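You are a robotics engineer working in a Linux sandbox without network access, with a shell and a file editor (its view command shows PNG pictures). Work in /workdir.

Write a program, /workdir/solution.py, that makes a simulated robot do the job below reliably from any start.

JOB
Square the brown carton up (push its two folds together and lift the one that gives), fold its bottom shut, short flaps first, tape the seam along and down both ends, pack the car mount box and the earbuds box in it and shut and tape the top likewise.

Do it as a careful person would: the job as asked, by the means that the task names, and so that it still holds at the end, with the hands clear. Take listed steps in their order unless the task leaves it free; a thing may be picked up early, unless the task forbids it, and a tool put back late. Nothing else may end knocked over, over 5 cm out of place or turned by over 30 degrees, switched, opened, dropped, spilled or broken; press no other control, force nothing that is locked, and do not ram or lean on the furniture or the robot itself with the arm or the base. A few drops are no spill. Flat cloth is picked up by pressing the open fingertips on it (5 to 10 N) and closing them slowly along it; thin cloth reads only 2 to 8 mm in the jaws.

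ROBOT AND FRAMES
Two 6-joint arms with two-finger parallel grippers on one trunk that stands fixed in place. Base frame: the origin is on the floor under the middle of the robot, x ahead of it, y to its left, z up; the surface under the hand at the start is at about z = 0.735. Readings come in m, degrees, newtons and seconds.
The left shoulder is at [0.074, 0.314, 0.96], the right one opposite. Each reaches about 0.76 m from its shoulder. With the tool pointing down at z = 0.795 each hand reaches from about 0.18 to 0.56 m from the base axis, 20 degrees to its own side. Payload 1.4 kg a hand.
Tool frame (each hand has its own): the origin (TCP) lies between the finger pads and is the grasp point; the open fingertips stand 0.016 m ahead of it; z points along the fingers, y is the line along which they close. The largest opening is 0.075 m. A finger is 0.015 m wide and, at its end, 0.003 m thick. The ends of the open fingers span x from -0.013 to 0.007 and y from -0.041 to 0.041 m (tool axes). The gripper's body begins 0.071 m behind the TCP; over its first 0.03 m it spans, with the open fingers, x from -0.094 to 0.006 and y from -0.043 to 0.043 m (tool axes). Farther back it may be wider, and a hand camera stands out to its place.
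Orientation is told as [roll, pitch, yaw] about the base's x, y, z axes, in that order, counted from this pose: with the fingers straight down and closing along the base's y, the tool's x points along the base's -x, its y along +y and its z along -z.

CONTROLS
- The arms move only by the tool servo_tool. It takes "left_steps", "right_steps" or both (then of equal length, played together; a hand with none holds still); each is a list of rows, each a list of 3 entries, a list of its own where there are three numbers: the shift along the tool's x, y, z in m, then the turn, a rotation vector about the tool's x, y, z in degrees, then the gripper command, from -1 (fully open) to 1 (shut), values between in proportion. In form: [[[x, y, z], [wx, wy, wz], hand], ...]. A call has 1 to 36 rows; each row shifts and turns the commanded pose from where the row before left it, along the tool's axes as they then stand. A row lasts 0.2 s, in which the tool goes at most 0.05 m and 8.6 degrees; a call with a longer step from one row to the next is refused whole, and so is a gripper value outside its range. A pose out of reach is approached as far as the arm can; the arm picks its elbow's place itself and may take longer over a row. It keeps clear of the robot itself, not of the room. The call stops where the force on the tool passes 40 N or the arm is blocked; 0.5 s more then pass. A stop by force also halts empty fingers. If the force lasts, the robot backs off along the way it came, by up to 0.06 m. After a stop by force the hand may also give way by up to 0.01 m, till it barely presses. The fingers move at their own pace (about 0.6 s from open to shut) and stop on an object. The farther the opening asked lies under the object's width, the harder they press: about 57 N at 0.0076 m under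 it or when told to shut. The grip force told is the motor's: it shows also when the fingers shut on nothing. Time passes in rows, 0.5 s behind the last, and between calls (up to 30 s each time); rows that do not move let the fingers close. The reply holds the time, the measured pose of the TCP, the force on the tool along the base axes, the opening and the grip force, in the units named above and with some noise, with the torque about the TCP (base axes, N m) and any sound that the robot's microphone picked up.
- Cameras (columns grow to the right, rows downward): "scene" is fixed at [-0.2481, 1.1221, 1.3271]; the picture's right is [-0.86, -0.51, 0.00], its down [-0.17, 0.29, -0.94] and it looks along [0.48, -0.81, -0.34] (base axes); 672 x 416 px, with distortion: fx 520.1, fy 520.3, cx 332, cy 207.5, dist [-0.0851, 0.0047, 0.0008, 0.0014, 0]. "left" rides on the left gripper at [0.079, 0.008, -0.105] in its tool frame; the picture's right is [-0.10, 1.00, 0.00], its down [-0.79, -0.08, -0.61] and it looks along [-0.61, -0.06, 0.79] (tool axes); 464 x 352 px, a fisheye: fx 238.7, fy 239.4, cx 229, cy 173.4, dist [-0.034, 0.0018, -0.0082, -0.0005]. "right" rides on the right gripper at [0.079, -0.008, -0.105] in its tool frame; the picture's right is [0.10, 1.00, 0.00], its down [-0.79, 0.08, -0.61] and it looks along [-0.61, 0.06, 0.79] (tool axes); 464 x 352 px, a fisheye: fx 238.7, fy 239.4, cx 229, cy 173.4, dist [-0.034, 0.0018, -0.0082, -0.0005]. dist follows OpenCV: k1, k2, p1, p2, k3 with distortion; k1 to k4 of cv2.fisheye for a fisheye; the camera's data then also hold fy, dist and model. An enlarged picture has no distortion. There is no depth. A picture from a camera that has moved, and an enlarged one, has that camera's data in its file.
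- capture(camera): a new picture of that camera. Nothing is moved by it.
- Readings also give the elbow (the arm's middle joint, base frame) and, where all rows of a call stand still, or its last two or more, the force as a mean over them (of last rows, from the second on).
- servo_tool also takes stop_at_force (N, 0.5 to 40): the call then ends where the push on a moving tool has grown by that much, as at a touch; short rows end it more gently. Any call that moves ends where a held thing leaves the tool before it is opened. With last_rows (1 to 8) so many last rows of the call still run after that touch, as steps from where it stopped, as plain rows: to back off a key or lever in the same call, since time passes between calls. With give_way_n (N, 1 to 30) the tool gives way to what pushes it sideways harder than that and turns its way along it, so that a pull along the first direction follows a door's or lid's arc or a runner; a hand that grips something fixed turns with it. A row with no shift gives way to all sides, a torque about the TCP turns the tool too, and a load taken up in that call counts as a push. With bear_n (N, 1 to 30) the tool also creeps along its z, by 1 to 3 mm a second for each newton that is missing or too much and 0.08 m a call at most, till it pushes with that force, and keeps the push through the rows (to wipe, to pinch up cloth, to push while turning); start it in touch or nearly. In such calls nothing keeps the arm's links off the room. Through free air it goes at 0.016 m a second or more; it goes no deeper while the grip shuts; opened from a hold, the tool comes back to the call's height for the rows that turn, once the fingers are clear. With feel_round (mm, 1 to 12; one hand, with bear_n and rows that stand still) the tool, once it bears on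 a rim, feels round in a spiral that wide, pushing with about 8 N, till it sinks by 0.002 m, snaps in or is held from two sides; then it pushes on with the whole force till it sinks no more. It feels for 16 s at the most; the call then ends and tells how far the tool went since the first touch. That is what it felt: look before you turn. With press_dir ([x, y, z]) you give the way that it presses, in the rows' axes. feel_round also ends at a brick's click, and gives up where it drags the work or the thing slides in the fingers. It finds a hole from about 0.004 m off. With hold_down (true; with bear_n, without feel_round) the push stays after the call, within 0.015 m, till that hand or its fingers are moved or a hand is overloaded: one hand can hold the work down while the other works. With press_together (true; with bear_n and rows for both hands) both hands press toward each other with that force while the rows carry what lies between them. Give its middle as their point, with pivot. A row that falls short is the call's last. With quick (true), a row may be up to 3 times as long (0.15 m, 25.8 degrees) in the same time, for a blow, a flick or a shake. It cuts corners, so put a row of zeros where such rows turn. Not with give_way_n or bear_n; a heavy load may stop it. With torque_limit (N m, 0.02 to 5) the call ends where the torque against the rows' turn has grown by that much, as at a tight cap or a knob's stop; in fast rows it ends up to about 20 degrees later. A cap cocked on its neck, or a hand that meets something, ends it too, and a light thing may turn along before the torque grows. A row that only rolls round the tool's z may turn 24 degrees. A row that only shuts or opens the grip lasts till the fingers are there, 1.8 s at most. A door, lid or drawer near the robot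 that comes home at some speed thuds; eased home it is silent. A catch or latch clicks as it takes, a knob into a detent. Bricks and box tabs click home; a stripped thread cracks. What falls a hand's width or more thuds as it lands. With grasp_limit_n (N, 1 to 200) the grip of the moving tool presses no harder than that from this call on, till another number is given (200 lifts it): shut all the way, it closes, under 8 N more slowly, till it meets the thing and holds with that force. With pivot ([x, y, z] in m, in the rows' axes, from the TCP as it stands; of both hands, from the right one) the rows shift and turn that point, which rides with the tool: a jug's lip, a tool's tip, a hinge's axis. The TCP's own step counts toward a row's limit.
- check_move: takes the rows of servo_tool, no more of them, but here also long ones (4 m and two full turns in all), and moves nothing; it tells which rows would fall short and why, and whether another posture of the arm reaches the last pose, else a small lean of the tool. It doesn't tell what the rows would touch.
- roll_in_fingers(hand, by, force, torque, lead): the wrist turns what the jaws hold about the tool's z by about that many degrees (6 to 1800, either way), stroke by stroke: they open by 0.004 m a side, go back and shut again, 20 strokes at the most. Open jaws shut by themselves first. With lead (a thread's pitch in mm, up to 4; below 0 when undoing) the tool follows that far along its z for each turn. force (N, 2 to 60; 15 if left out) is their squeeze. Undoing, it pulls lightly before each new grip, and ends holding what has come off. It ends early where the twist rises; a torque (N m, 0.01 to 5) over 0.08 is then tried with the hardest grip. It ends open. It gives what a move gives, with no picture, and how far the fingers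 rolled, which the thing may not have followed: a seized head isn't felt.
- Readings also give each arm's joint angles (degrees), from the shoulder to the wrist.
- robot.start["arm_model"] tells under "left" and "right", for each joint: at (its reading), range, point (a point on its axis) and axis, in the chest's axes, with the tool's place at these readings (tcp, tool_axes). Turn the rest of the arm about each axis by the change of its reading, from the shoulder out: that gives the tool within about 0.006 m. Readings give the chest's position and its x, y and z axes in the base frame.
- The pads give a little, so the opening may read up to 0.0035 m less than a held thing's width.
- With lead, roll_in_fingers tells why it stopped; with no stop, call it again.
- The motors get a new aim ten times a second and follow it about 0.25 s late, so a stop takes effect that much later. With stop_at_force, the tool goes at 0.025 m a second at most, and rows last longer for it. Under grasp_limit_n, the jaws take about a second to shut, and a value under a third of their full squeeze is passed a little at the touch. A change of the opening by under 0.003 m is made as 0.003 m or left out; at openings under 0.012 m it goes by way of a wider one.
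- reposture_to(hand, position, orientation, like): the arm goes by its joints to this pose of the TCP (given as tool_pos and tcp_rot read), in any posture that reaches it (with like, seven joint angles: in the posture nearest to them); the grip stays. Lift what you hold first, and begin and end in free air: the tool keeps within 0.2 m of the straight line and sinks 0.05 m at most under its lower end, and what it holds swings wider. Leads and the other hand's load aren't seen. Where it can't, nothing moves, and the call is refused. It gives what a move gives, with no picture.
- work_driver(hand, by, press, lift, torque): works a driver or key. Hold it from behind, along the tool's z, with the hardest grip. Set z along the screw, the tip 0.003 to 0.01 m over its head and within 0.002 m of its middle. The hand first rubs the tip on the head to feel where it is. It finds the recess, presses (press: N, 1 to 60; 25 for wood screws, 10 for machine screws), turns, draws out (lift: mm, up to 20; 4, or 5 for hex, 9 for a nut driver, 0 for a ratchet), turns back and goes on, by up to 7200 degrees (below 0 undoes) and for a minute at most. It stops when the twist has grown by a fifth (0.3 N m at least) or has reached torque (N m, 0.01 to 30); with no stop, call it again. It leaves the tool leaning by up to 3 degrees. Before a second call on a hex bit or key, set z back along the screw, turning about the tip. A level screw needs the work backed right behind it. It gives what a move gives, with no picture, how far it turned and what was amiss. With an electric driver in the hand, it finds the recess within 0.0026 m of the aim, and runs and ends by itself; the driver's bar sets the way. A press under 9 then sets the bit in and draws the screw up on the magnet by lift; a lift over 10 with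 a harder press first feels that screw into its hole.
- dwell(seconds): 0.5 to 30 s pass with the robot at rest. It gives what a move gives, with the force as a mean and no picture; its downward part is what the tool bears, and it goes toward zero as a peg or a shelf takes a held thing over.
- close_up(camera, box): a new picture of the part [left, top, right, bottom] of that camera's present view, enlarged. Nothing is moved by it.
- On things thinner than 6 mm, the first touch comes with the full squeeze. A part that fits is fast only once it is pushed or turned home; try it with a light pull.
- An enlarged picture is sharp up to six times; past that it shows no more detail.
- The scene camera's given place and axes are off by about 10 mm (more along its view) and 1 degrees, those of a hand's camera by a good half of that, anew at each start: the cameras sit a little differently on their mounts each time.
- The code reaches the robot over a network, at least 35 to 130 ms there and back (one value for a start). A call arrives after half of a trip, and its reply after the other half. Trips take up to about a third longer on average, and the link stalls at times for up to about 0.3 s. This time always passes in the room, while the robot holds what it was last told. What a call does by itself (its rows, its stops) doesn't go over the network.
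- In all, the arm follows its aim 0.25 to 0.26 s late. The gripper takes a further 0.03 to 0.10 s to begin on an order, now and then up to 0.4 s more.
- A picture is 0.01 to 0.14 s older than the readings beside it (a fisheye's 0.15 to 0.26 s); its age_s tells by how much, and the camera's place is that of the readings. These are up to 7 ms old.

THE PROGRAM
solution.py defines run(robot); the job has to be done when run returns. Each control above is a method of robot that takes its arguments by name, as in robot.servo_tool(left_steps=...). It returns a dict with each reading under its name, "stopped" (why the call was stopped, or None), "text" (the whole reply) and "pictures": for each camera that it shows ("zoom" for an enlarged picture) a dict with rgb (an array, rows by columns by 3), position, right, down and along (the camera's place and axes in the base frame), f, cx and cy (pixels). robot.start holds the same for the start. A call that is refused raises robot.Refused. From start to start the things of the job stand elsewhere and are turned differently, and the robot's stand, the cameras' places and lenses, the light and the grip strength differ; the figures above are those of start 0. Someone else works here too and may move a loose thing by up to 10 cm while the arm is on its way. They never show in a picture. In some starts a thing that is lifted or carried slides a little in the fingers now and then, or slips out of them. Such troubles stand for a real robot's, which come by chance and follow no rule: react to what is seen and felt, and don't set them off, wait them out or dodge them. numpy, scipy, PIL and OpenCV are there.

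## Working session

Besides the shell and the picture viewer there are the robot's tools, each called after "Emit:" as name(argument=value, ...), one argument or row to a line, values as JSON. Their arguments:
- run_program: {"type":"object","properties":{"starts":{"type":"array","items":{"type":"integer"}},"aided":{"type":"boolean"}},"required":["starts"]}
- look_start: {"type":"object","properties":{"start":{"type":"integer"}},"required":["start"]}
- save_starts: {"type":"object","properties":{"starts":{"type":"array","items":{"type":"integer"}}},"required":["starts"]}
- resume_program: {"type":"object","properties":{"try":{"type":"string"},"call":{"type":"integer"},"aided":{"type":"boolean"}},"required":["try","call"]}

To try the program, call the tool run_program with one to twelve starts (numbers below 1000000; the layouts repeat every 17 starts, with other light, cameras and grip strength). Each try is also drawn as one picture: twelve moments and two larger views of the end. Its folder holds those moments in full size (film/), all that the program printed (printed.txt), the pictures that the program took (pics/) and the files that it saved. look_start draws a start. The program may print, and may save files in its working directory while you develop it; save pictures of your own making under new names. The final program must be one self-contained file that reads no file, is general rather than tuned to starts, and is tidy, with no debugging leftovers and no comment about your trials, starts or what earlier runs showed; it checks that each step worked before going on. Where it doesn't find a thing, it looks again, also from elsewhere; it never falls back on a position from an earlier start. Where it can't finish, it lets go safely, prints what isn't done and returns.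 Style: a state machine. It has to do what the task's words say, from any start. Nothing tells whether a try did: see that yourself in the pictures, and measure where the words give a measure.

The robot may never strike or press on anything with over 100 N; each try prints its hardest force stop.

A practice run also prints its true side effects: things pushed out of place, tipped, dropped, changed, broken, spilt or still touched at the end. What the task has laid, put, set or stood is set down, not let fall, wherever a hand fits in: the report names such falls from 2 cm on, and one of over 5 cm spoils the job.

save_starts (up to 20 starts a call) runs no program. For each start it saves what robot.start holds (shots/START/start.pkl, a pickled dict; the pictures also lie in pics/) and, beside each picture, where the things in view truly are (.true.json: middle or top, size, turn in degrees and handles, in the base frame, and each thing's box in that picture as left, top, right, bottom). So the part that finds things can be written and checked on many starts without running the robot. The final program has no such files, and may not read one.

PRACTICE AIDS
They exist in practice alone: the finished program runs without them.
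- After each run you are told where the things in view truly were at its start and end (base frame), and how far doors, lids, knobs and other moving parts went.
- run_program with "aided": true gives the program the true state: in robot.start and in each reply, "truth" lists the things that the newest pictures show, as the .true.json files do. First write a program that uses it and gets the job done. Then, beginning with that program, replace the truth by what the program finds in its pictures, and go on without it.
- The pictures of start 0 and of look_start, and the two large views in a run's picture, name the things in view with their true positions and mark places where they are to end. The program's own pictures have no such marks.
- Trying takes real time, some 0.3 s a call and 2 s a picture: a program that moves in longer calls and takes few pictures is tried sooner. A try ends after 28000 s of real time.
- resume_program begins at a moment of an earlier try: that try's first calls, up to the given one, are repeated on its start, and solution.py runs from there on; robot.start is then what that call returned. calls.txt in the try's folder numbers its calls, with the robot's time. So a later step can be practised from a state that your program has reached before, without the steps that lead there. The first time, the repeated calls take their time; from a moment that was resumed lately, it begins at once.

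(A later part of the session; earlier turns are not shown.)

```bash
cd /workdir && wc -l p/*.py && cat mk.sh && cat show.sh && cat p/40_job.py
```

```text
   77 p/00_base.py
  256 p/10_arm.py
  282 p/20_see.py
  166 p/30_eyes.py
   49 p/35_carton.py
  655 p/40_job.py
   90 p/dev.py
 1575 total
#!/bin/bash
# [HALT=0] [X=src/eN.py] mk.sh STOP [run prefix:call ...]   (STOP: state name, "name,2" or none)
cd /workdir; cat p/[0-9]*.py p/dev.py > solution.py
python3 - "$@" >> solution.py <<'P'
import sys,glob,pickle,base64,os,zlib
st=sys.argv[1]; print('STOP =',repr((st.split(',')[0],int(st.split(',')[1])) if ',' in st else st)); print('HALT =',os.environ.get('HALT','1'))
L=[]
for a in sys.argv[2:]:
    r,c=a.split(':'); S=[s for f in glob.glob(f'/workdir/runs/{r}*/states.pkl') for s in pickle.load(open(f,'rb')) if s['call']==int(c)]
    assert S,a; L+=S[-1:]; print(a,S[-1]['state'],S[-1]['time'],file=sys.stderr)
print('import zlib; STATES = pickle.loads(zlib.decompress(base64.b64decode(%r)))'%base64.b64encode(zlib.compress(pickle.dumps(L))))
P
cat $X src/r.py >> solution.py; python3 -m py_compile solution.py
#!/bin/bash
# show.sh RUNDIR [regex of trace states]
grep -v "  spot\|HEARD.*rip" runs/$1/log.txt | cut -c1-230
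[ -n "$2" ] && grep -E " ($2):" runs/$1/trace.txt | sed 's/ rpy \[[^]]*\]//; s/\.\]/]/g; s/\. / /g; s/  */ /g' | cut -c1-150
true


# ---------------------------------------------------------------- the job

REST = (0, 5, 100, 70, 90, 0)
SURVEY = (((0, 5, 100, 70, 90, 0), (12, 15, 95, 39, 66, -70)),
          ((-15, -5, 141, 24, 53, -23), (37, -1, 106, 53, 109, 30)),
          ((2, 18, 93, 53, 44, -29), (7, -7, 141, 15, 52, -26)),
          ((14, 39, 50, 71, 45, 58), (-3, -7, 127, 62, 55, -91)),
          ((26, -5, 131, 22, 74, 22), (-10, 35, 89, 69, 49, 17)),
          ((35, -12, 123, 43, 61, -47), (0, 5, 100, 70, 90, 0)))
CAMERA = vec(.079, 0, -.105)
GUN = 'tape gun'
GUN_REST = vec(.39, -.44, 55)       # here the right hand can take the gun either way round
ROLLER, ROLLER_RADIUS = vec(.2235, -.034, 0), .012
# For packing: how far behind its middle a box is gripped, the hand's pitch, and the box's offset in the carton.
PACKING = {'car mount box': (.03, 6, -.008), 'earbuds box': (.02, 0, -.01)}

# The pose of a held thing's own axes in the tool's.
Held = namedtuple('Held', 'name at axes')


class Job:
    """The state machine. Each state does one step, checks it, and names the state to come."""

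    def __init__(self, robot):
        self.body = Body(robot)
        self.eyes = Eyes(self.body)
        self.left, self.right = self.arms = self.body.arms
        self.board = self.bench = self.carton = self.gun_home = None
        self.places = {}        # (x, y, yaw) of the boxes and the gun
        self.held = {arm: None for arm in self.arms}
        self.packed, self.ends_taped = [], 0

    # ------------------------------------------------------------ looking

    def viewpoint(self, arm, target, azimuth):
        """The pose with the camera on the target that looks most nearly this way and is easy to reach."""
        views = []
        for swing, steep, distance in itertools.product((0, 15, -15, -30), (48, 40, 56, 32), (.38, .33, .44)):
            way = heading(-arm.side * (azimuth + swing)) * cos(steep) - UP * sin(steep)
            views.append(Goal(target - way * distance, rpy(0, steep - 72, atan2(way[1], way[0])), OPEN, at=CAMERA))
            if arm.ease(views[-1]) > 8 and views[-1].p[1] * arm.side > .15:
                return views[-1]
        return arm.posture(REST, OPEN)

    def find_carton(self, *stances, arms=None):
        """Looks for the carton as it was last known, or as one of the stances given."""
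        stances, arms = stances or [self.carton], arms or self.arms
        target = stances[0].centre + UP * .02
        best = 0, None
        for azimuth in (60, 80, 40):
            self.body.fly({arm: self.viewpoint(arm, target, azimuth) for arm in arms})
            self.views = [self.eyes.take(arm) for arm in arms]
            best = max(best, self.match(stances), key=lambda found: found[0])
            if best[0] > .55:
                self.carton = best[1]
                return self.carton
        raise Trouble('the carton is not seen as it should stand')

    def match(self, stances):
        """The share of the edges shown for the stance that suits the last views best, and that stance."""
        found = []
        for stance in stances:
            x, quality = self.eyes.locate(self.views, lambda *x: Carton(*x, *stance[4:]).blocks(), stance[:4],
                                          [.01 if stance.shear < 5 else 8], (.12, .12, 40))
            found.append((quality, Carton(*x, *stance[4:])))
            if quality > .8:
                break
        return max(found, key=lambda match: match[0])

    def floor(self, points):
        """The height of the board or the table under each point; nan off the table."""
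        x, y, _ = ((np.atleast_2d(points) - vec(*self.board[:2], 0)) @ turn(UP * self.board[2])).T
        table = np.where((abs(x - .15) < .41) & (abs(y) < .58), BOARD_TOP - .006, np.nan)
        return np.where((abs(x) < .23) & (abs(y) < .49), BOARD_TOP, table)

    def origin(self, name, place):
        """The middle of a box's foot, or of the gun's handle."""
        floor = np.nan_to_num(self.floor(vec(*place[:2], 0))[0], nan=BOARD_TOP)
        return vec(*place[:2], BOARD_TOP + .029 if name == GUN else floor)

    def spot(self, name, views, guess, spans):
        """The place of a box or the gun in these views, or None."""
        height = self.origin(name, guess)[2]

        def build(x, y, yaw, z):
            return gun_blocks(vec(x, y, z), turn(UP * yaw)) if name == GUN else box_blocks(name, x, y, yaw, z)

        place, quality = self.eyes.locate(views, build, (*guess, height), [.008], spans)
        return vec(*place[:2], wrap(place[2])) if quality > .45 else None

    def search(self, arm, name):
        """Looks for a box or the gun all over this arm's side of the table."""
        views = []
        for q in (REST, (-35, 0, 110, 55, 90, 0), (35, 0, 110, 55, 90, 0), (0, -15, 130, 25, 90, 0)):
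            self.body.fly({arm: arm.posture(q, OPEN)})
            views.append(self.eyes.take(arm))
            place = self.spot(name, views, (.42, .3 * arm.side, 0), (.26, .4, 175))
            if place is not None:
                return place
        raise Trouble(f'the {name} is not found')

    # ------------------------------------------------------------ picking and placing

    def pick(self, arm, name, holds, width, force):
        """Takes a thing by the easiest of holds(place), looking at it again as the hand comes down."""
        heights = [.11, .055]
        for _ in range(8):
            if self.places.get(name) is None:
                self.places[name] = self.search(arm, name)
            place = self.places[name]
            hold = max(holds(place), key=lambda goal: arm.ease(goal, backed(goal, .11)))
            if not heights:
                break
            self.body.move({arm: backed(hold, heights[0])}, .25, by_joints=len(heights) > 1)
            seen = self.places[name] = self.spot(name, [self.eyes.take(arm)], place, (.12, .12, 40))
            if seen is not None and norm((seen - place)[:2]) < .018 and abs(wrap(seen[2] - place[2])) < 12:
                heights.pop(0)
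            elif len(heights) < 2:
                heights = [.11, .055]
                self.body.move({arm: backed(hold, .11)})
        else:
            raise Trouble(f'the {name} does not stay where it is seen')
        self.body.move({arm: backed(hold, .025)}, .1)
        self.body.settle(arm)
        self.body.move({arm: hold}, .06)
        self.body.grip(arm, SHUT, 6, grasp_limit_n=force)
        if abs(arm.opening - width) > .007:
            self.body.grip(arm, OPEN, grasp_limit_n=200)
            self.body.move({arm: backed(hold, .11)})
            raise Trouble(f'the {name} was missed')
        p, R = arm.pose(ZERO)
        way = heading(place[2])
        axes = frame(UP - R[:, 1] * R[2, 1], x=way - R[:, 1] * (R[:, 1] @ way))
        self.held[arm] = Held(name, R.T @ (self.origin(name, place) - p) * vec(1, 0, 1), R.T @ axes)
        self.weigh(arm)

    def weigh(self, arm):
        held = self.held[arm]
        weight, centre = {GUN: (4.1, vec(.12, .01, 0)), 'car mount box': (1.5, ZERO),
                          'earbuds box': (.6, ZERO)}[held.name] if held else (0, ZERO)
        arm.weight, arm.weight_at = weight, held.at + held.axes @ centre if held else ZERO

    def carried(self, arm, p, axes, push=ZERO, at=ZERO):
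        """The goal that brings the point `at` of the held thing to p, and its axes to `axes`."""
        held = self.held[arm]
        return Goal(p, axes @ held.axes.T, SHUT, push, held.at + held.axes @ at)

    def resting(self, arm, place):
        return self.carried(arm, self.origin(self.held[arm].name, place), turn(UP * place[2]))

    def let_go(self, arm, goal):
        """Lowers what is held the last bit, till it stands, and opens the hand."""
        self.body.move({arm: raised(goal, .02)}, .1)
        self.body.settle(arm)
        self.body.move({arm: goal}, .04)
        self.held[arm] = None
        self.weigh(arm)
        self.body.move({arm: goal._replace(push=-UP * 1.5)}, .04)
        self.body.grip(arm, OPEN, grasp_limit_n=200)

    def put(self, arm, place):
        name, goal = self.held[arm].name, self.resting(arm, place)
        self.body.move({arm: backed(goal, .07)}, .15)
        self.let_go(arm, goal)
        self.places[name] = np.array(place)
        self.body.move({arm: backed(goal, .11)._replace(grip=OPEN)})

    def shift(self, arm, place):
        """Moves what was just picked to another place on the table."""
        p, R = arm.pose()
        self.body.move({arm: [Goal(p + UP * .02, R), backed(Goal(p + UP * .02, R), .06)]})
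        self.put(arm, place)

    def box_holds(self, name, place, back, pitch):
        p = self.origin(name, place) + UP * (BOXES[name][1][2] - .016)
        return [Goal(p - heading(yaw) * back, rpy(0, pitch, yaw), OPEN) for yaw in (place[2], place[2] + 180)]

    def gun_holds(self, place, nose, leans):
        """Grips of the handle with the gun's nose toward the tool's x (1) or away from it (-1)."""
        axes = turn(UP * place[2])
        p = self.origin(GUN, place) + axes @ vec(.03, 0, 0)
        return [Goal(p, axes @ np.diag([nose, -nose, -1]) @ turn(Y * lean * nose), OPEN, at=ZERO) for lean in leans]

    def pick_gun(self, nose, leans):
        self.pick(self.right, GUN, lambda place: self.gun_holds(place, nose, leans), .023, 200)

    def rest(self, *arms):
        self.body.fly({arm: arm.posture(REST) for arm in arms})

    # ------------------------------------------------------------ states: making room

    def survey(self):
        views = []
        for pair in SURVEY:
            self.body.fly({arm: arm.posture(q, OPEN) for arm, q in zip(self.arms, pair)})
            views += [self.eyes.take(arm) for arm in self.arms]
        flat, self.board, quality = self.eyes.calibrate(views)
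        if quality < .5:
            raise Trouble('the flat carton and the board are not seen clearly')
        self.carton = Carton(*flat, 2.0, False, UNFOLDED, UNFOLDED)
        self.right.wall = self.board[1] - .6
        self.bench = vec(.435, np.clip(self.board[1], -.135, -.085) + .11, 0)
        for name in BOXES:
            self.places[name] = self.spot(name, views[0::2], (.42, .17, 0), (.25, .3, 175))
        self.places[GUN] = self.spot(GUN, views[1::2], (.38, -.56, 10), (.2, .27, 60))
        return 'make_room'

    def outline(self, name, place, margin):
        corners = grid(ZERO, np.r_[BOXES[name][1][:2] / 2 + margin, 0], np.r_[BOXES[name][1][:2] / 2 + margin, 1])
        return moved(corners, np.array([place]))[0]

    def in_the_way(self, name, place, margin=0):
        x, y, _ = (self.outline(name, place, margin) - self.bench).T
        return ((abs(x) < .16) & (y < .2)).any()

    def box_ease(self, name, place, back, pitch):
        return max(self.left.ease(hold, backed(hold, .11)) for hold in self.box_holds(name, place, back, pitch))

    def packable(self, name, place):
        return self.box_ease(name, place, *PACKING[name][:2])

    def parking_place(self, name):
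        """The nearest level, free place out of the way from which a box can be packed, and the hand's
        pitch for taking it there."""
        now = self.places[name]
        pitches = {pitch: self.box_ease(name, now, 0, pitch) for pitch in (15, 0, -12, -24, -36)}
        wanted = min(8, max(pitches.values()))
        for place in sorted(grid((.4, .27, 15), (.2, .21, 75), (.02, .01, 30)), key=lambda place: norm((place - now)[:2])):
            if (np.ptp(self.floor(self.outline(name, place, .008))) == 0 and not self.in_the_way(name, place, .01)
                    and all(norm((place - self.places[other])[:2]) > .125 for other in BOXES if other != name)
                    and self.packable(name, place) > 8):
                ease, pitch = max((min(ease, self.box_ease(name, place, 0, pitch)), pitch) for pitch, ease in pitches.items())
                if ease >= wanted:
                    return place, pitch
        raise Trouble(f'there is no room for the {name}')

    def make_room(self):
        """Moves the boxes aside where they would be hit, or could not be taken as packing needs."""
        arm = self.left
        for name in BOXES:
            if self.places[name] is None:
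                self.places[name] = self.search(arm, name)
        for name in BOXES:
            if self.in_the_way(name, self.places[name]) or self.packable(name, self.places[name]) < 4:
                place, pitch = self.parking_place(name)
                self.pick(arm, name, lambda place: self.box_holds(name, place, 0, pitch), .054, 30)
                self.shift(arm, max((place, place + (0, 0, 180)), key=lambda way: arm.ease(self.resting(arm, way))))
        return 'place_flat'

    def place_flat(self):
        """Two fingertips press on the flat carton and slide it to where both hands reach it well."""
        for _ in range(7):
            flat = self.find_carton()
            step = vec(self.bench[0], self.bench[1] - .11, -90) - flat[:3]
            if (abs(step) < (.018, .02, 7)).all():
                return 'square'
            if abs(step[2]) > 20:       # its corners swing wide, and must stay clear of what is behind the board
                step[0] = min(step[0], self.board[0] + .025 - flat.x)
            step *= min(1, 45 / (abs(step[2]) + 1), .15 / norm(step[:2]))
            way = heading(90 - step[2] / 2)
            radius = 1 / max(abs(way @ flat.left) / .165, abs(way @ flat.away) / .1, 1 / .145)

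            def spot(arm, share):
                return flat.centre + vec(*step[:2], 0) * share + turn(UP * step[2] * share) @ way * radius * arm.side

            def finger(arm, share, force=0, drag=0):
                ahead = unit(spot(arm, share + .01) - spot(arm, share))
                return arm.pointing(spot(arm, share) + UP * .006, push=ahead * drag - UP * force)
< truncated lines 298-402 >
...       standing = Carton(*self.bench[:2], -90, 98, True, UNFOLDED, UNFOLDED)
        if not self.find_carton(standing, carton).standing:
            raise Trouble('the carton did not come to stand')
        return 'fold_short_flaps'

    # ------------------------------------------------------------ states: shutting an opening

    def fold_short_flaps(self):
        """Presses them far down into the carton, so that they spring back to level."""
        carton = self.carton

        def hinge(arm):
            return carton.left * arm.side * .112 - UP * .004, carton.left * arm.side

        def finger(arm, fold, moment=0, off=.006):
            p, normal = carton.on_flap(*hinge(arm), fold, .055, off)
            inward = np.interp(fold, (0, 60, 110, 145), (35, 30, 20, 16))
            return Goal(p, carton.leaning(arm, inward, np.interp(fold, (0, 110), (15, 10))), SHUT, -normal * moment / .055)

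        def folds():
            return [carton.fold_at(*hinge(arm), arm.pose()[0]) for arm in self.arms]

        self.body.fly({arm: raised(finger(arm, 0, off=.035), .06) for arm in self.arms})
        self.body.move({arm: finger(arm, 0, off=.035) for arm in self.arms})
        self.body.move({arm: [finger(arm, 0)] + [finger(arm, fold, .35) for fold in (20, 45, 70, 90)]
                        for arm in self.arms}, .06)
        if min(folds()) > 60:
            self.body.move({arm: [finger(arm, fold, .35) for fold in (110, 128, 143)] for arm in self.arms}, .06)
            self.body.wait(10)
        deepest = min(folds())
        self.body.move({arm: [finger(arm, fold, off=off) for fold, off in ((135, .006), (110, .01), (85, .02), (60, .04))
                              if fold < deepest] + [raised(finger(arm, 0, off=.02), .06)] for arm in self.arms}, .12)
        if deepest < 135:
            self.find_carton(*[carton._replace(near=(0, fold, 0, fold)) for fold in (0, 30, 60)])
            raise Trouble('the short flaps do not go down')
        self.find_carton(carton._replace(near=SHORT_IN, shear=92))
        return 'fold_long_flaps'

    def fold_long_flaps(self):
        """The right hand draws the far flap down while the left one braces the carton, and then
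        holds the carton by that flap while the left one pushes the near flap down."""
        carton, left, right = self.carton, self.left, self.right

        def hinge(arm):
            return -carton.away * arm.side * .0765, -carton.away * arm.side

        def finger(arm, fold, force=0, off=.005):
            p, normal = carton.on_flap(*hinge(arm), fold, np.interp(fold, (0, 40, 90), (.059, .064, .06)), off)
            forward = np.interp(fold, (0, 90), (22, 4) if arm is right else (-10, 0))
            return Goal(p + carton.left * arm.side * .022, carton.leaning(arm, 45, forward), SHUT, -normal * force)

        def brace(push, off=.004):
            p = carton.on_flap(*hinge(left), 0, -.008, off)[0]
            return Goal(p - carton.left * .03, carton.leaning(left, 38, 32), SHUT, -level(push))

        def anchor(push):
            return Goal(pinned, carton.leaning(right, 36), SHUT, -UP * 8.5 - level(push) * .75)

        def fold(arm, other, hold):
            def stage(*flap):
                return {arm: finger(arm, *flap), other: hold(finger(arm, *flap).push)}

            self.body.move(stage(0, 1), .06)
            self.body.insist([stage(angle, 6) for angle in (18, 36, 54)], .05)
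            self.body.move({hand: [stage(72, 7)[hand], stage(90, 9.5)[hand]] for hand in self.arms}, .05)
            miss = arm.pose()[0] - finger(arm, 90).p
            return miss[2] < .008 and norm(miss) < .025

        self.body.fly({left: raised(brace(ZERO, .045), .1), right: raised(finger(right, 0, off=.035), .04)})
        self.body.move({left: brace(ZERO, .025), right: finger(right, 0, off=.03)})
        self.body.settle(left, right)
        away = [brace(ZERO, .03), raised(brace(ZERO, .045), .1)]
        if fold(right, left, brace):
            pinned = right.pose()[0]
            self.body.move({left: [brace(ZERO, .03), finger(left, 0, off=.035)], right: anchor(ZERO)})
            if fold(left, right, anchor):
                self.body.wait(8)
            away = [finger(left, 70, off=.01), raised(finger(left, 50, off=.035), .05)]
        self.body.move({left: away, right: [finger(right, 70, off=.01), raised(finger(right, 50, off=.035), .05)]}, .1)
        folds = itertools.product((53, 10), (97,), (53, 10), (97,))
        if self.find_carton(*[carton._replace(near=near) for near in folds]).near != SPRUNG:
            raise Trouble('the long flaps do not go down')
        return 'tape' if self.gun_home is not None else 'turn_gun'

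    def turn_gun(self):
        """The gun can only be taken the wrong way round where it lies, so it is first laid down turned."""
        self.rest(self.right)
        self.pick_gun(-1, (10, 20, 30, 40))
        self.gun_home = self.places[GUN]
        self.shift(self.right, GUN_REST)
        self.rest(self.right)
        return 'tape'

    def holding(self, lift, force, opening):
        """The left hand's open fingers on the two long flaps."""
        carton = self.carton
        return Goal(carton.top + carton.left * .05 + UP * (.004 + lift), carton.leaning(self.left, 38), gap(opening),
                    -UP * force)

    def tape(self):
        """Runs a strip up the right end and along the seam, while the left hand holds the flaps down."""
        left, right = self.arms
        self.body.fly({left: backed(self.holding(.06, 0, .07), .04)})
        self.body.move({left: [self.holding(.05, 0, .07), self.holding(.03, 0, .07), self.holding(.015, 6, .06),
                               self.holding(0, 15, .045)]}, .07)
        self.find_carton(self.carton._replace(near=FOLDED), arms=[right])
        self.rest(right)
        self.pick_gun(1, [25])
        self.body.move({right: raised(self.resting(right, self.places[GUN]), .1)})
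        self.run_strip()
        self.lay_gun_down()
        self.ends_taped += 1
        self.find_carton()
        if self.ends_taped % 2:
            return 'spin'
        return 'return_gun' if self.packed else 'turn_over'

    def gun_upright(self, p, lean, push=ZERO):
        """The goal with the roller at p; the lean is the handle's, toward the left."""
        u = self.carton.left
        return self.carried(self.right, p, frame(cross(UP, u), x=-UP * cos(lean) - u * sin(lean)), push, ROLLER)

    def gun_aloft(self):
        return self.gun_upright(vec(.44, -.27, .93), -45)

    def run_strip(self):
        left, right = self.arms
        carton, r = self.carton, ROLLER_RADIUS
        corner = carton.top + UP * CARD / 2 - carton.left * HALF_LENGTH
        axes, fix = np.stack([carton.left, UP, carton.away], 1), vec(0, 0, 0)

        def roll(along, up, lean, press=(0, 0), speed=.06, slack=.03):
            """One move of the roller, counted from the corner. What it is off by, where it does not
            press, is taken out in the next. Gives where it has got to."""
            aim, free = vec(along, up, 0), vec(*press, 0) == 0
            goal = self.gun_upright(corner + axes @ (aim + fix * free), lean, axes[:, :2] @ press)
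            self.body.move({right: goal}, speed)
            reached = (right.pose(goal.at)[0] - corner) @ axes
            fix[:] = np.clip(fix + .6 * (aim - reached), -.025, .025) * free
            if norm(aim - reached) > slack:
                raise Trouble('the roller has left its way')
            return reached

        self.body.fly({right: self.gun_aloft()})
        roll(-.05, -.045, -42, speed=.15)
        roll(-.025, -.048, -42)
        self.body.sounds = ''
        for up in (-.048, -.03, -.012, .002):
            roll(-r, up, -42, (4.5, 0))
        if not any(roll(-.008, r + .004, -38, (1, 0))[1] > r - .002 for _ in range(4)):
            raise Trouble('the roller does not get over the edge')
        if not any(roll(.008, r + .002, -27)[0] > .004 for _ in range(4)):
            raise Trouble('the roller does not get over the edge')
        roll(.016, r, -20, (0, -3))
        for along in (.04, .068, .095):
            roll(along, r, -15, (0, -6))
        self.body.move({left: [self.holding(0, 0, .045), self.holding(.06, 0, .045)]}, .1)
        self.body.fly({left: left.posture((-20, 5, 100, 70, 90, 0))})
        for along in (.13, .17, .2, .22):
            roll(along, r, -15, (0, -6.5))
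        unrolled = 'rip' in self.body.sounds
        roll(.222, r, -20, (0, -1))
        for along, up, lean in ((.25, r, -30), (.275, .016, -38), (.3, .028, -46), (.325, .028, -48), (.345, .01, -52)):
            if unrolled and 'snap' not in self.body.sounds:
                roll(along, up, lean, (0, -1), slack=.08)
        self.body.move({right: [self.gun_upright(corner + axes @ (along, .08, 0), -35) for along in (.27, 0)]}, .2)
        self.body.move({right: self.gun_aloft()}, .2)

    def lay_gun_down(self):
        self.body.fly({self.right: raised(self.resting(self.right, GUN_REST), .1)})
        self.put(self.right, GUN_REST)
        self.rest(self.right)

    def spin(self):
        """Two fingertips at opposite corners turn the carton end for end."""
        for _ in range(5):
            carton = self.carton
            to_go = 90 - carton.yaw
            if abs(to_go) < 9:
                self.carton = carton._replace(yaw=carton.yaw - 180)
                return 'tape'
            angle, drift = np.clip(to_go, -100, 100), np.clip(level(self.bench - carton.centre), -.04, .04)
            walls = [(heading(carton.yaw + 90 * k), *(HALF_LENGTH, HALF_WIDTH)[::1 - 2 * (k % 2)]) for k in range(4)]
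            out, corner = max(((out, out * (depth + .013) + cross(UP, out) * np.sign(angle) * (span - .025))
                               for out, depth, span in walls),
                              key=lambda peg: unit(turn(UP * angle / 2) @ peg[1]) @ heading(95))

            def peg(arm, share, off=0):
                p = carton.top + drift * share + turn(UP * angle * share) @ (corner + out * off) * arm.side
                return arm.pointing(p, at=vec(-.012, 0, -.006))

            self.body.fly({arm: raised(peg(arm, 0, .02), .07) for arm in self.arms})
            self.body.move({arm: peg(arm, 0, .02) for arm in self.arms})
            self.body.move({arm: [peg(arm, share) for share in np.linspace(0, 1, 9)] for arm in self.arms}, .08)
            self.body.move({arm: [peg(arm, 1, .02), raised(peg(arm, 1, .02), .07)] for arm in self.arms})
            self.find_carton(Carton(*(vec(*drift[:2], angle) + carton[:3]), *carton[3:]))
        raise Trouble('the carton does not turn round')

    # ------------------------------------------------------------ states: turning over and packing

    def turn_over(self):
        """Both hands clamp the end walls and tip the carton a quarter turn away from the robot."""
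        carton = self.carton
        tipped = Carton(.415, .02, -90, 90, not carton.standing, *((FOLDED, UNFOLDED)[::1 if carton.standing else -1]))

        def hold(carton):
            """The middle of the clamp, a little toward the open flaps."""
            return carton.centre + (UP if carton.standing else carton.away) * (.02 if carton.near == UNFOLDED else -.02)

        def clamp(arm, share, height, force=9, off=.004):
            u = unit(carton.left + (tipped.left - carton.left) * share)
            inward, way = -u * arm.side, turn(u * (90 * share - 60)) @ -UP
            centre = level(hold(carton) + (hold(tipped) - hold(carton)) * share) + UP * height
            return Goal(centre - inward * (HALF_LENGTH + off), frame(inward * sin(51) + way * cos(51), x=-inward),
                        gap(.055), inward * force)

        start, end = hold(carton)[2], hold(tipped)[2]
        peak = BOARD_TOP + (.15 if carton.standing else .125)
        self.body.fly({arm: clamp(arm, 0, start + .12, 0, .05) for arm in self.arms})
        self.body.move({arm: clamp(arm, 0, start, 0, .03) for arm in self.arms})
        self.body.settle(*self.arms)
        self.body.move({arm: [clamp(arm, 0, start, 0), clamp(arm, 0, start, 4), clamp(arm, 0, start)]
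                        for arm in self.arms}, .04)
        path = (0, start + .02), (.25, peak), (.5, peak), (.75, (peak + end + .035) / 2), (1, end + .02)
        self.body.move({arm: [clamp(arm, *point) for point in path] for arm in self.arms}, .06)
        self.body.move({arm: [clamp(arm, 1, end - .003, force) for force in (9, 6, 3, 0)] for arm in self.arms}, .03)
        self.body.move({arm: [clamp(arm, 1, end + .005, 0, .025), raised(clamp(arm, .7, end, 0, .06), .14)]
                        for arm in self.arms})
        if self.find_carton(tipped, carton).standing == carton.standing:
            raise Trouble('the carton did not tip over')
        return 'pack' if self.carton.standing else 'turn_over'

    def pack(self):
        """Sets the next box down across the middle of the carton, clear of the short flaps' swing."""
        arm, name = self.left, list(BOXES)[len(self.packed)]
        back, pitch, offset = PACKING[name]
        carton = self.carton
        self.rest(*self.arms)
        self.pick(arm, name, lambda place: self.box_holds(name, place, back, pitch), .054, 30)
        floor = BOARD_TOP + CARD + sum(BOXES[other][1][2] for other in self.packed)
        way = carton.away * -np.sign(self.held[arm].axes[0, 0])

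        def inside(foot, tilt):
            return self.carried(arm, level(carton.centre + carton.away * offset) + UP * foot,
                                turn(-carton.left * tilt) @ frame(UP, x=way))

        p, R = arm.pose()
        self.body.move({arm: Goal(p + UP * .1, R)})
        over = inside(.955, 14 + pitch)
        self.body.fly({arm: over._replace(p=vec(.36, .25, .955))})
        self.body.move({arm: over})
        self.body.settle(arm)
        self.body.move({arm: [inside(.88, 6 + pitch), inside(floor + .05, 2)]}, .1)
        self.let_go(arm, inside(floor, 0))
        self.body.move({arm: [goal._replace(grip=gap(.07)) for goal in (
            Goal(*self.above(carton, .86, 0)), Goal(*self.above(carton, .96, 14)))]})
        self.packed.append(name)
        self.find_carton()
        return 'pack' if len(self.packed) < len(BOXES) else 'fold_short_flaps'

    @staticmethod
    def above(carton, height, tilt):
        return level(carton.centre - carton.away * .034) + UP * height, rpy(0, -tilt, carton.yaw + 90)

    def return_gun(self):
        self.rest(*self.arms)
        self.pick_gun(-1, [max((10, 20, 30, 40), key=lambda lean: min(
            self.right.ease(*self.gun_holds(place, -1, [lean])) for place in (self.gun_home, self.places[GUN])))])
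        self.shift(self.right, self.gun_home)
        self.rest(self.right)
        return None

    # ------------------------------------------------------------ the machine

    def run(self, state='survey'):
        while state:
            state = getattr(self, state)()


def run(robot):
    Job(robot).run()
```

```bash
cd /workdir && sed -n 255,365p p/40_job.py
```

```text
            flat = self.find_carton()
            step = vec(self.bench[0], self.bench[1] - .11, -90) - flat[:3]
            if (abs(step) < (.018, .02, 7)).all():
                return 'square'
            if abs(step[2]) > 20:       # its corners swing wide, and must stay clear of what is behind the board
                step[0] = min(step[0], self.board[0] + .025 - flat.x)
            step *= min(1, 45 / (abs(step[2]) + 1), .15 / norm(step[:2]))
            way = heading(90 - step[2] / 2)
            radius = 1 / max(abs(way @ flat.left) / .165, abs(way @ flat.away) / .1, 1 / .145)

            def spot(arm, share):
                return flat.centre + vec(*step[:2], 0) * share + turn(UP * step[2] * share) @ way * radius * arm.side

            def finger(arm, share, force=0, drag=0):
                ahead = unit(spot(arm, share + .01) - spot(arm, share))
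                return arm.pointing(spot(arm, share) + UP * .006, push=ahead * drag - UP * force)

            self.body.fly({arm: raised(finger(arm, 0), .06) for arm in self.arms})
            self.body.move({arm: [finger(arm, 0), finger(arm, 0, 5)] for arm in self.arms}, .1)
            self.body.move({arm: [finger(arm, share, 5, 2) for share in (0, .25, .5, .75, 1)] for arm in self.arms}, .07)
            self.body.insist([{arm: finger(arm, 1, 5, 2) for arm in self.arms}], .04)
            self.body.move({arm: [finger(arm, 1, force) for force in (5, 3.5, 2, 1, 0)] + [raised(finger(arm, 1), .06)]
                            for arm in self.arms})
            self.carton = Carton(*(step + flat[:3]), *flat[3:])
        raise Trouble('the flat carton does not slide into place')

    # ------------------------------------------------------------ states: squaring up

    def square(self):
        """Pushes the two folds together and lifts the right one, then pushes the right wall upright."""
        flat, left, right = self.carton, self.left, self.right
        u, yaw = flat.left, flat.yaw + 90

        def finger(arm, p, push=ZERO, lean=28):
            return Goal(p, rpy(-lean * arm.side, 0, yaw), SHUT, push)

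        beside = {arm: level(flat.centre + u * arm.side * .205) + UP * BOARD_TOP for arm in self.arms}
        self.body.fly({arm: finger(arm, p + UP * .08) for arm, p in beside.items()})
        self.body.move({arm: finger(arm, p + UP * .018) for arm, p in beside.items()})
        self.body.move({arm: finger(arm, p - UP * .002, -UP * 3) for arm, p in beside.items()}, .03)
        start = right.pose()[0] + UP * .003
        self.body.move({right: [finger(right, start), finger(right, start + u * .035, u * 2)]}, .04)
        stop = left.pose()[0]
        span = norm(stop - right.pose()[0])
        for force in np.arange(6, 33, 2.5):
            tilt = np.interp(force, (6, 11, 32), (3, 9, 14))
            way = u * cos(tilt) - UP * sin(tilt)
            self.body.move({left: finger(left, stop, -u * force * .8 - UP * 2),
                            right: finger(right, stop - way * span, way * force)}, .04)
            if norm(left.pose()[0] - right.pose()[0]) < span - .018:
                break
        else:
            raise Trouble('the carton does not open')
        stop = left.pose()[0]
        hinge = level(stop - u * .227) + UP * (BOARD_TOP + .002)

        def wall(angle, force=0, off=.002):
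            out = UP * -cos(angle) - u * sin(angle)
            return Goal(hinge + .13 * (UP * sin(angle) - u * cos(angle)) + out * off, rpy(30, -5, yaw), SHUT, -out * force)

        self.body.move({left: [finger(left, stop, -UP * 3 - u, lean) for lean in (35, 47, 58)],
                        right: [wall(angle, 2.5) for angle in (85, 102, 120)]}, .075)
        self.body.wait(10)
        self.body.move({right: [wall(100), wall(80, off=.03)]}, .1)
        self.body.move({left: Goal(stop + u * .08 + UP * .14, rpy(-40, -10, yaw)),
                        right: raised(wall(75, off=.03), .11)})
        x, y, _ = hinge + u * .112
        self.carton = flat._replace(x=x, y=y, shear=75)
        return 'ease_creases'

    def ease_creases(self):
        """Leans the walls far over for a while, so that they spring back to square."""
        carton = self.find_carton(*[self.carton._replace(shear=shear) for shear in (80, 65, 50)])
        u, arm = carton.left, self.right
        floor = carton.centre - WIDTH / 2 * (UP * sin(carton.shear) - u * cos(carton.shear))

        def finger(angle, force, lift=0):
            p = floor - u * (.03 + WIDTH * cos(angle)) + UP * (WIDTH * sin(angle) + CARD + lift)
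            return Goal(p, rpy(15, -12, carton.yaw + 90), SHUT, -UP * force)

        self.body.fly({self.left: self.left.posture(REST), arm: finger(carton.shear, 0, .05)})
        self.body.move({arm: [finger(carton.shear, 0), finger(carton.shear, 4), finger(100, 4.5),
                              finger(117, 4.5), finger(137, 6)]}, .06)
        self.body.wait(15)
        self.body.move({arm: [finger(115, 1.5), finger(100, 0), finger(90, 0, .015)]}, .04)
        self.body.move({arm: finger(90, 0, .07)})
        x, y, _ = floor
        carton = self.find_carton(*[carton._replace(x=x, y=y, shear=shear) for shear in (90, 75, 55)])
        if carton.shear < 85:
            raise Trouble('the carton does not stay square')
        return 'tip_up'

    def tip_up(self):
        """Pinches the upper bottom flap and stands the carton on its top flaps."""
        carton, arm = self.carton, self.right
        foot = self.bench[0] - .09

        def pinch(tilt, edge, bend, lift, grip, swing=40):
            """`edge` is where the far flaps' lower edge stands."""
            axes = turn(UP * (carton.yaw + 90) * (1 - tilt / 90)) @ turn(Y * tilt)
            y = carton.y if tilt < 46 else self.bench[1] - .035
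            centre = vec(edge, y, BOARD_TOP + lift) + turn(Y * tilt) @ vec(-.127, 0, .078)
            way, normal = axes @ vec(-cos(bend), 0, -sin(bend)), axes @ vec(-sin(bend), 0, cos(bend))
            return Goal(centre + axes @ vec(-.051, 0, .0765) + way * .048,
                        frame(-way * cos(swing) + axes[:, 1] * sin(swing), y=-normal), grip, at=ZERO)

        edge = carton.x + .127
        hold = pinch(0, edge, -22, -.004, OPEN, 30)
        behind = hold._replace(p=hold.p - hold.R[:, 2] * .06)
        self.body.fly({self.left: self.left.posture(REST), arm: raised(behind, .05)})
        self.body.move({arm: raised(behind, -.02)})
```

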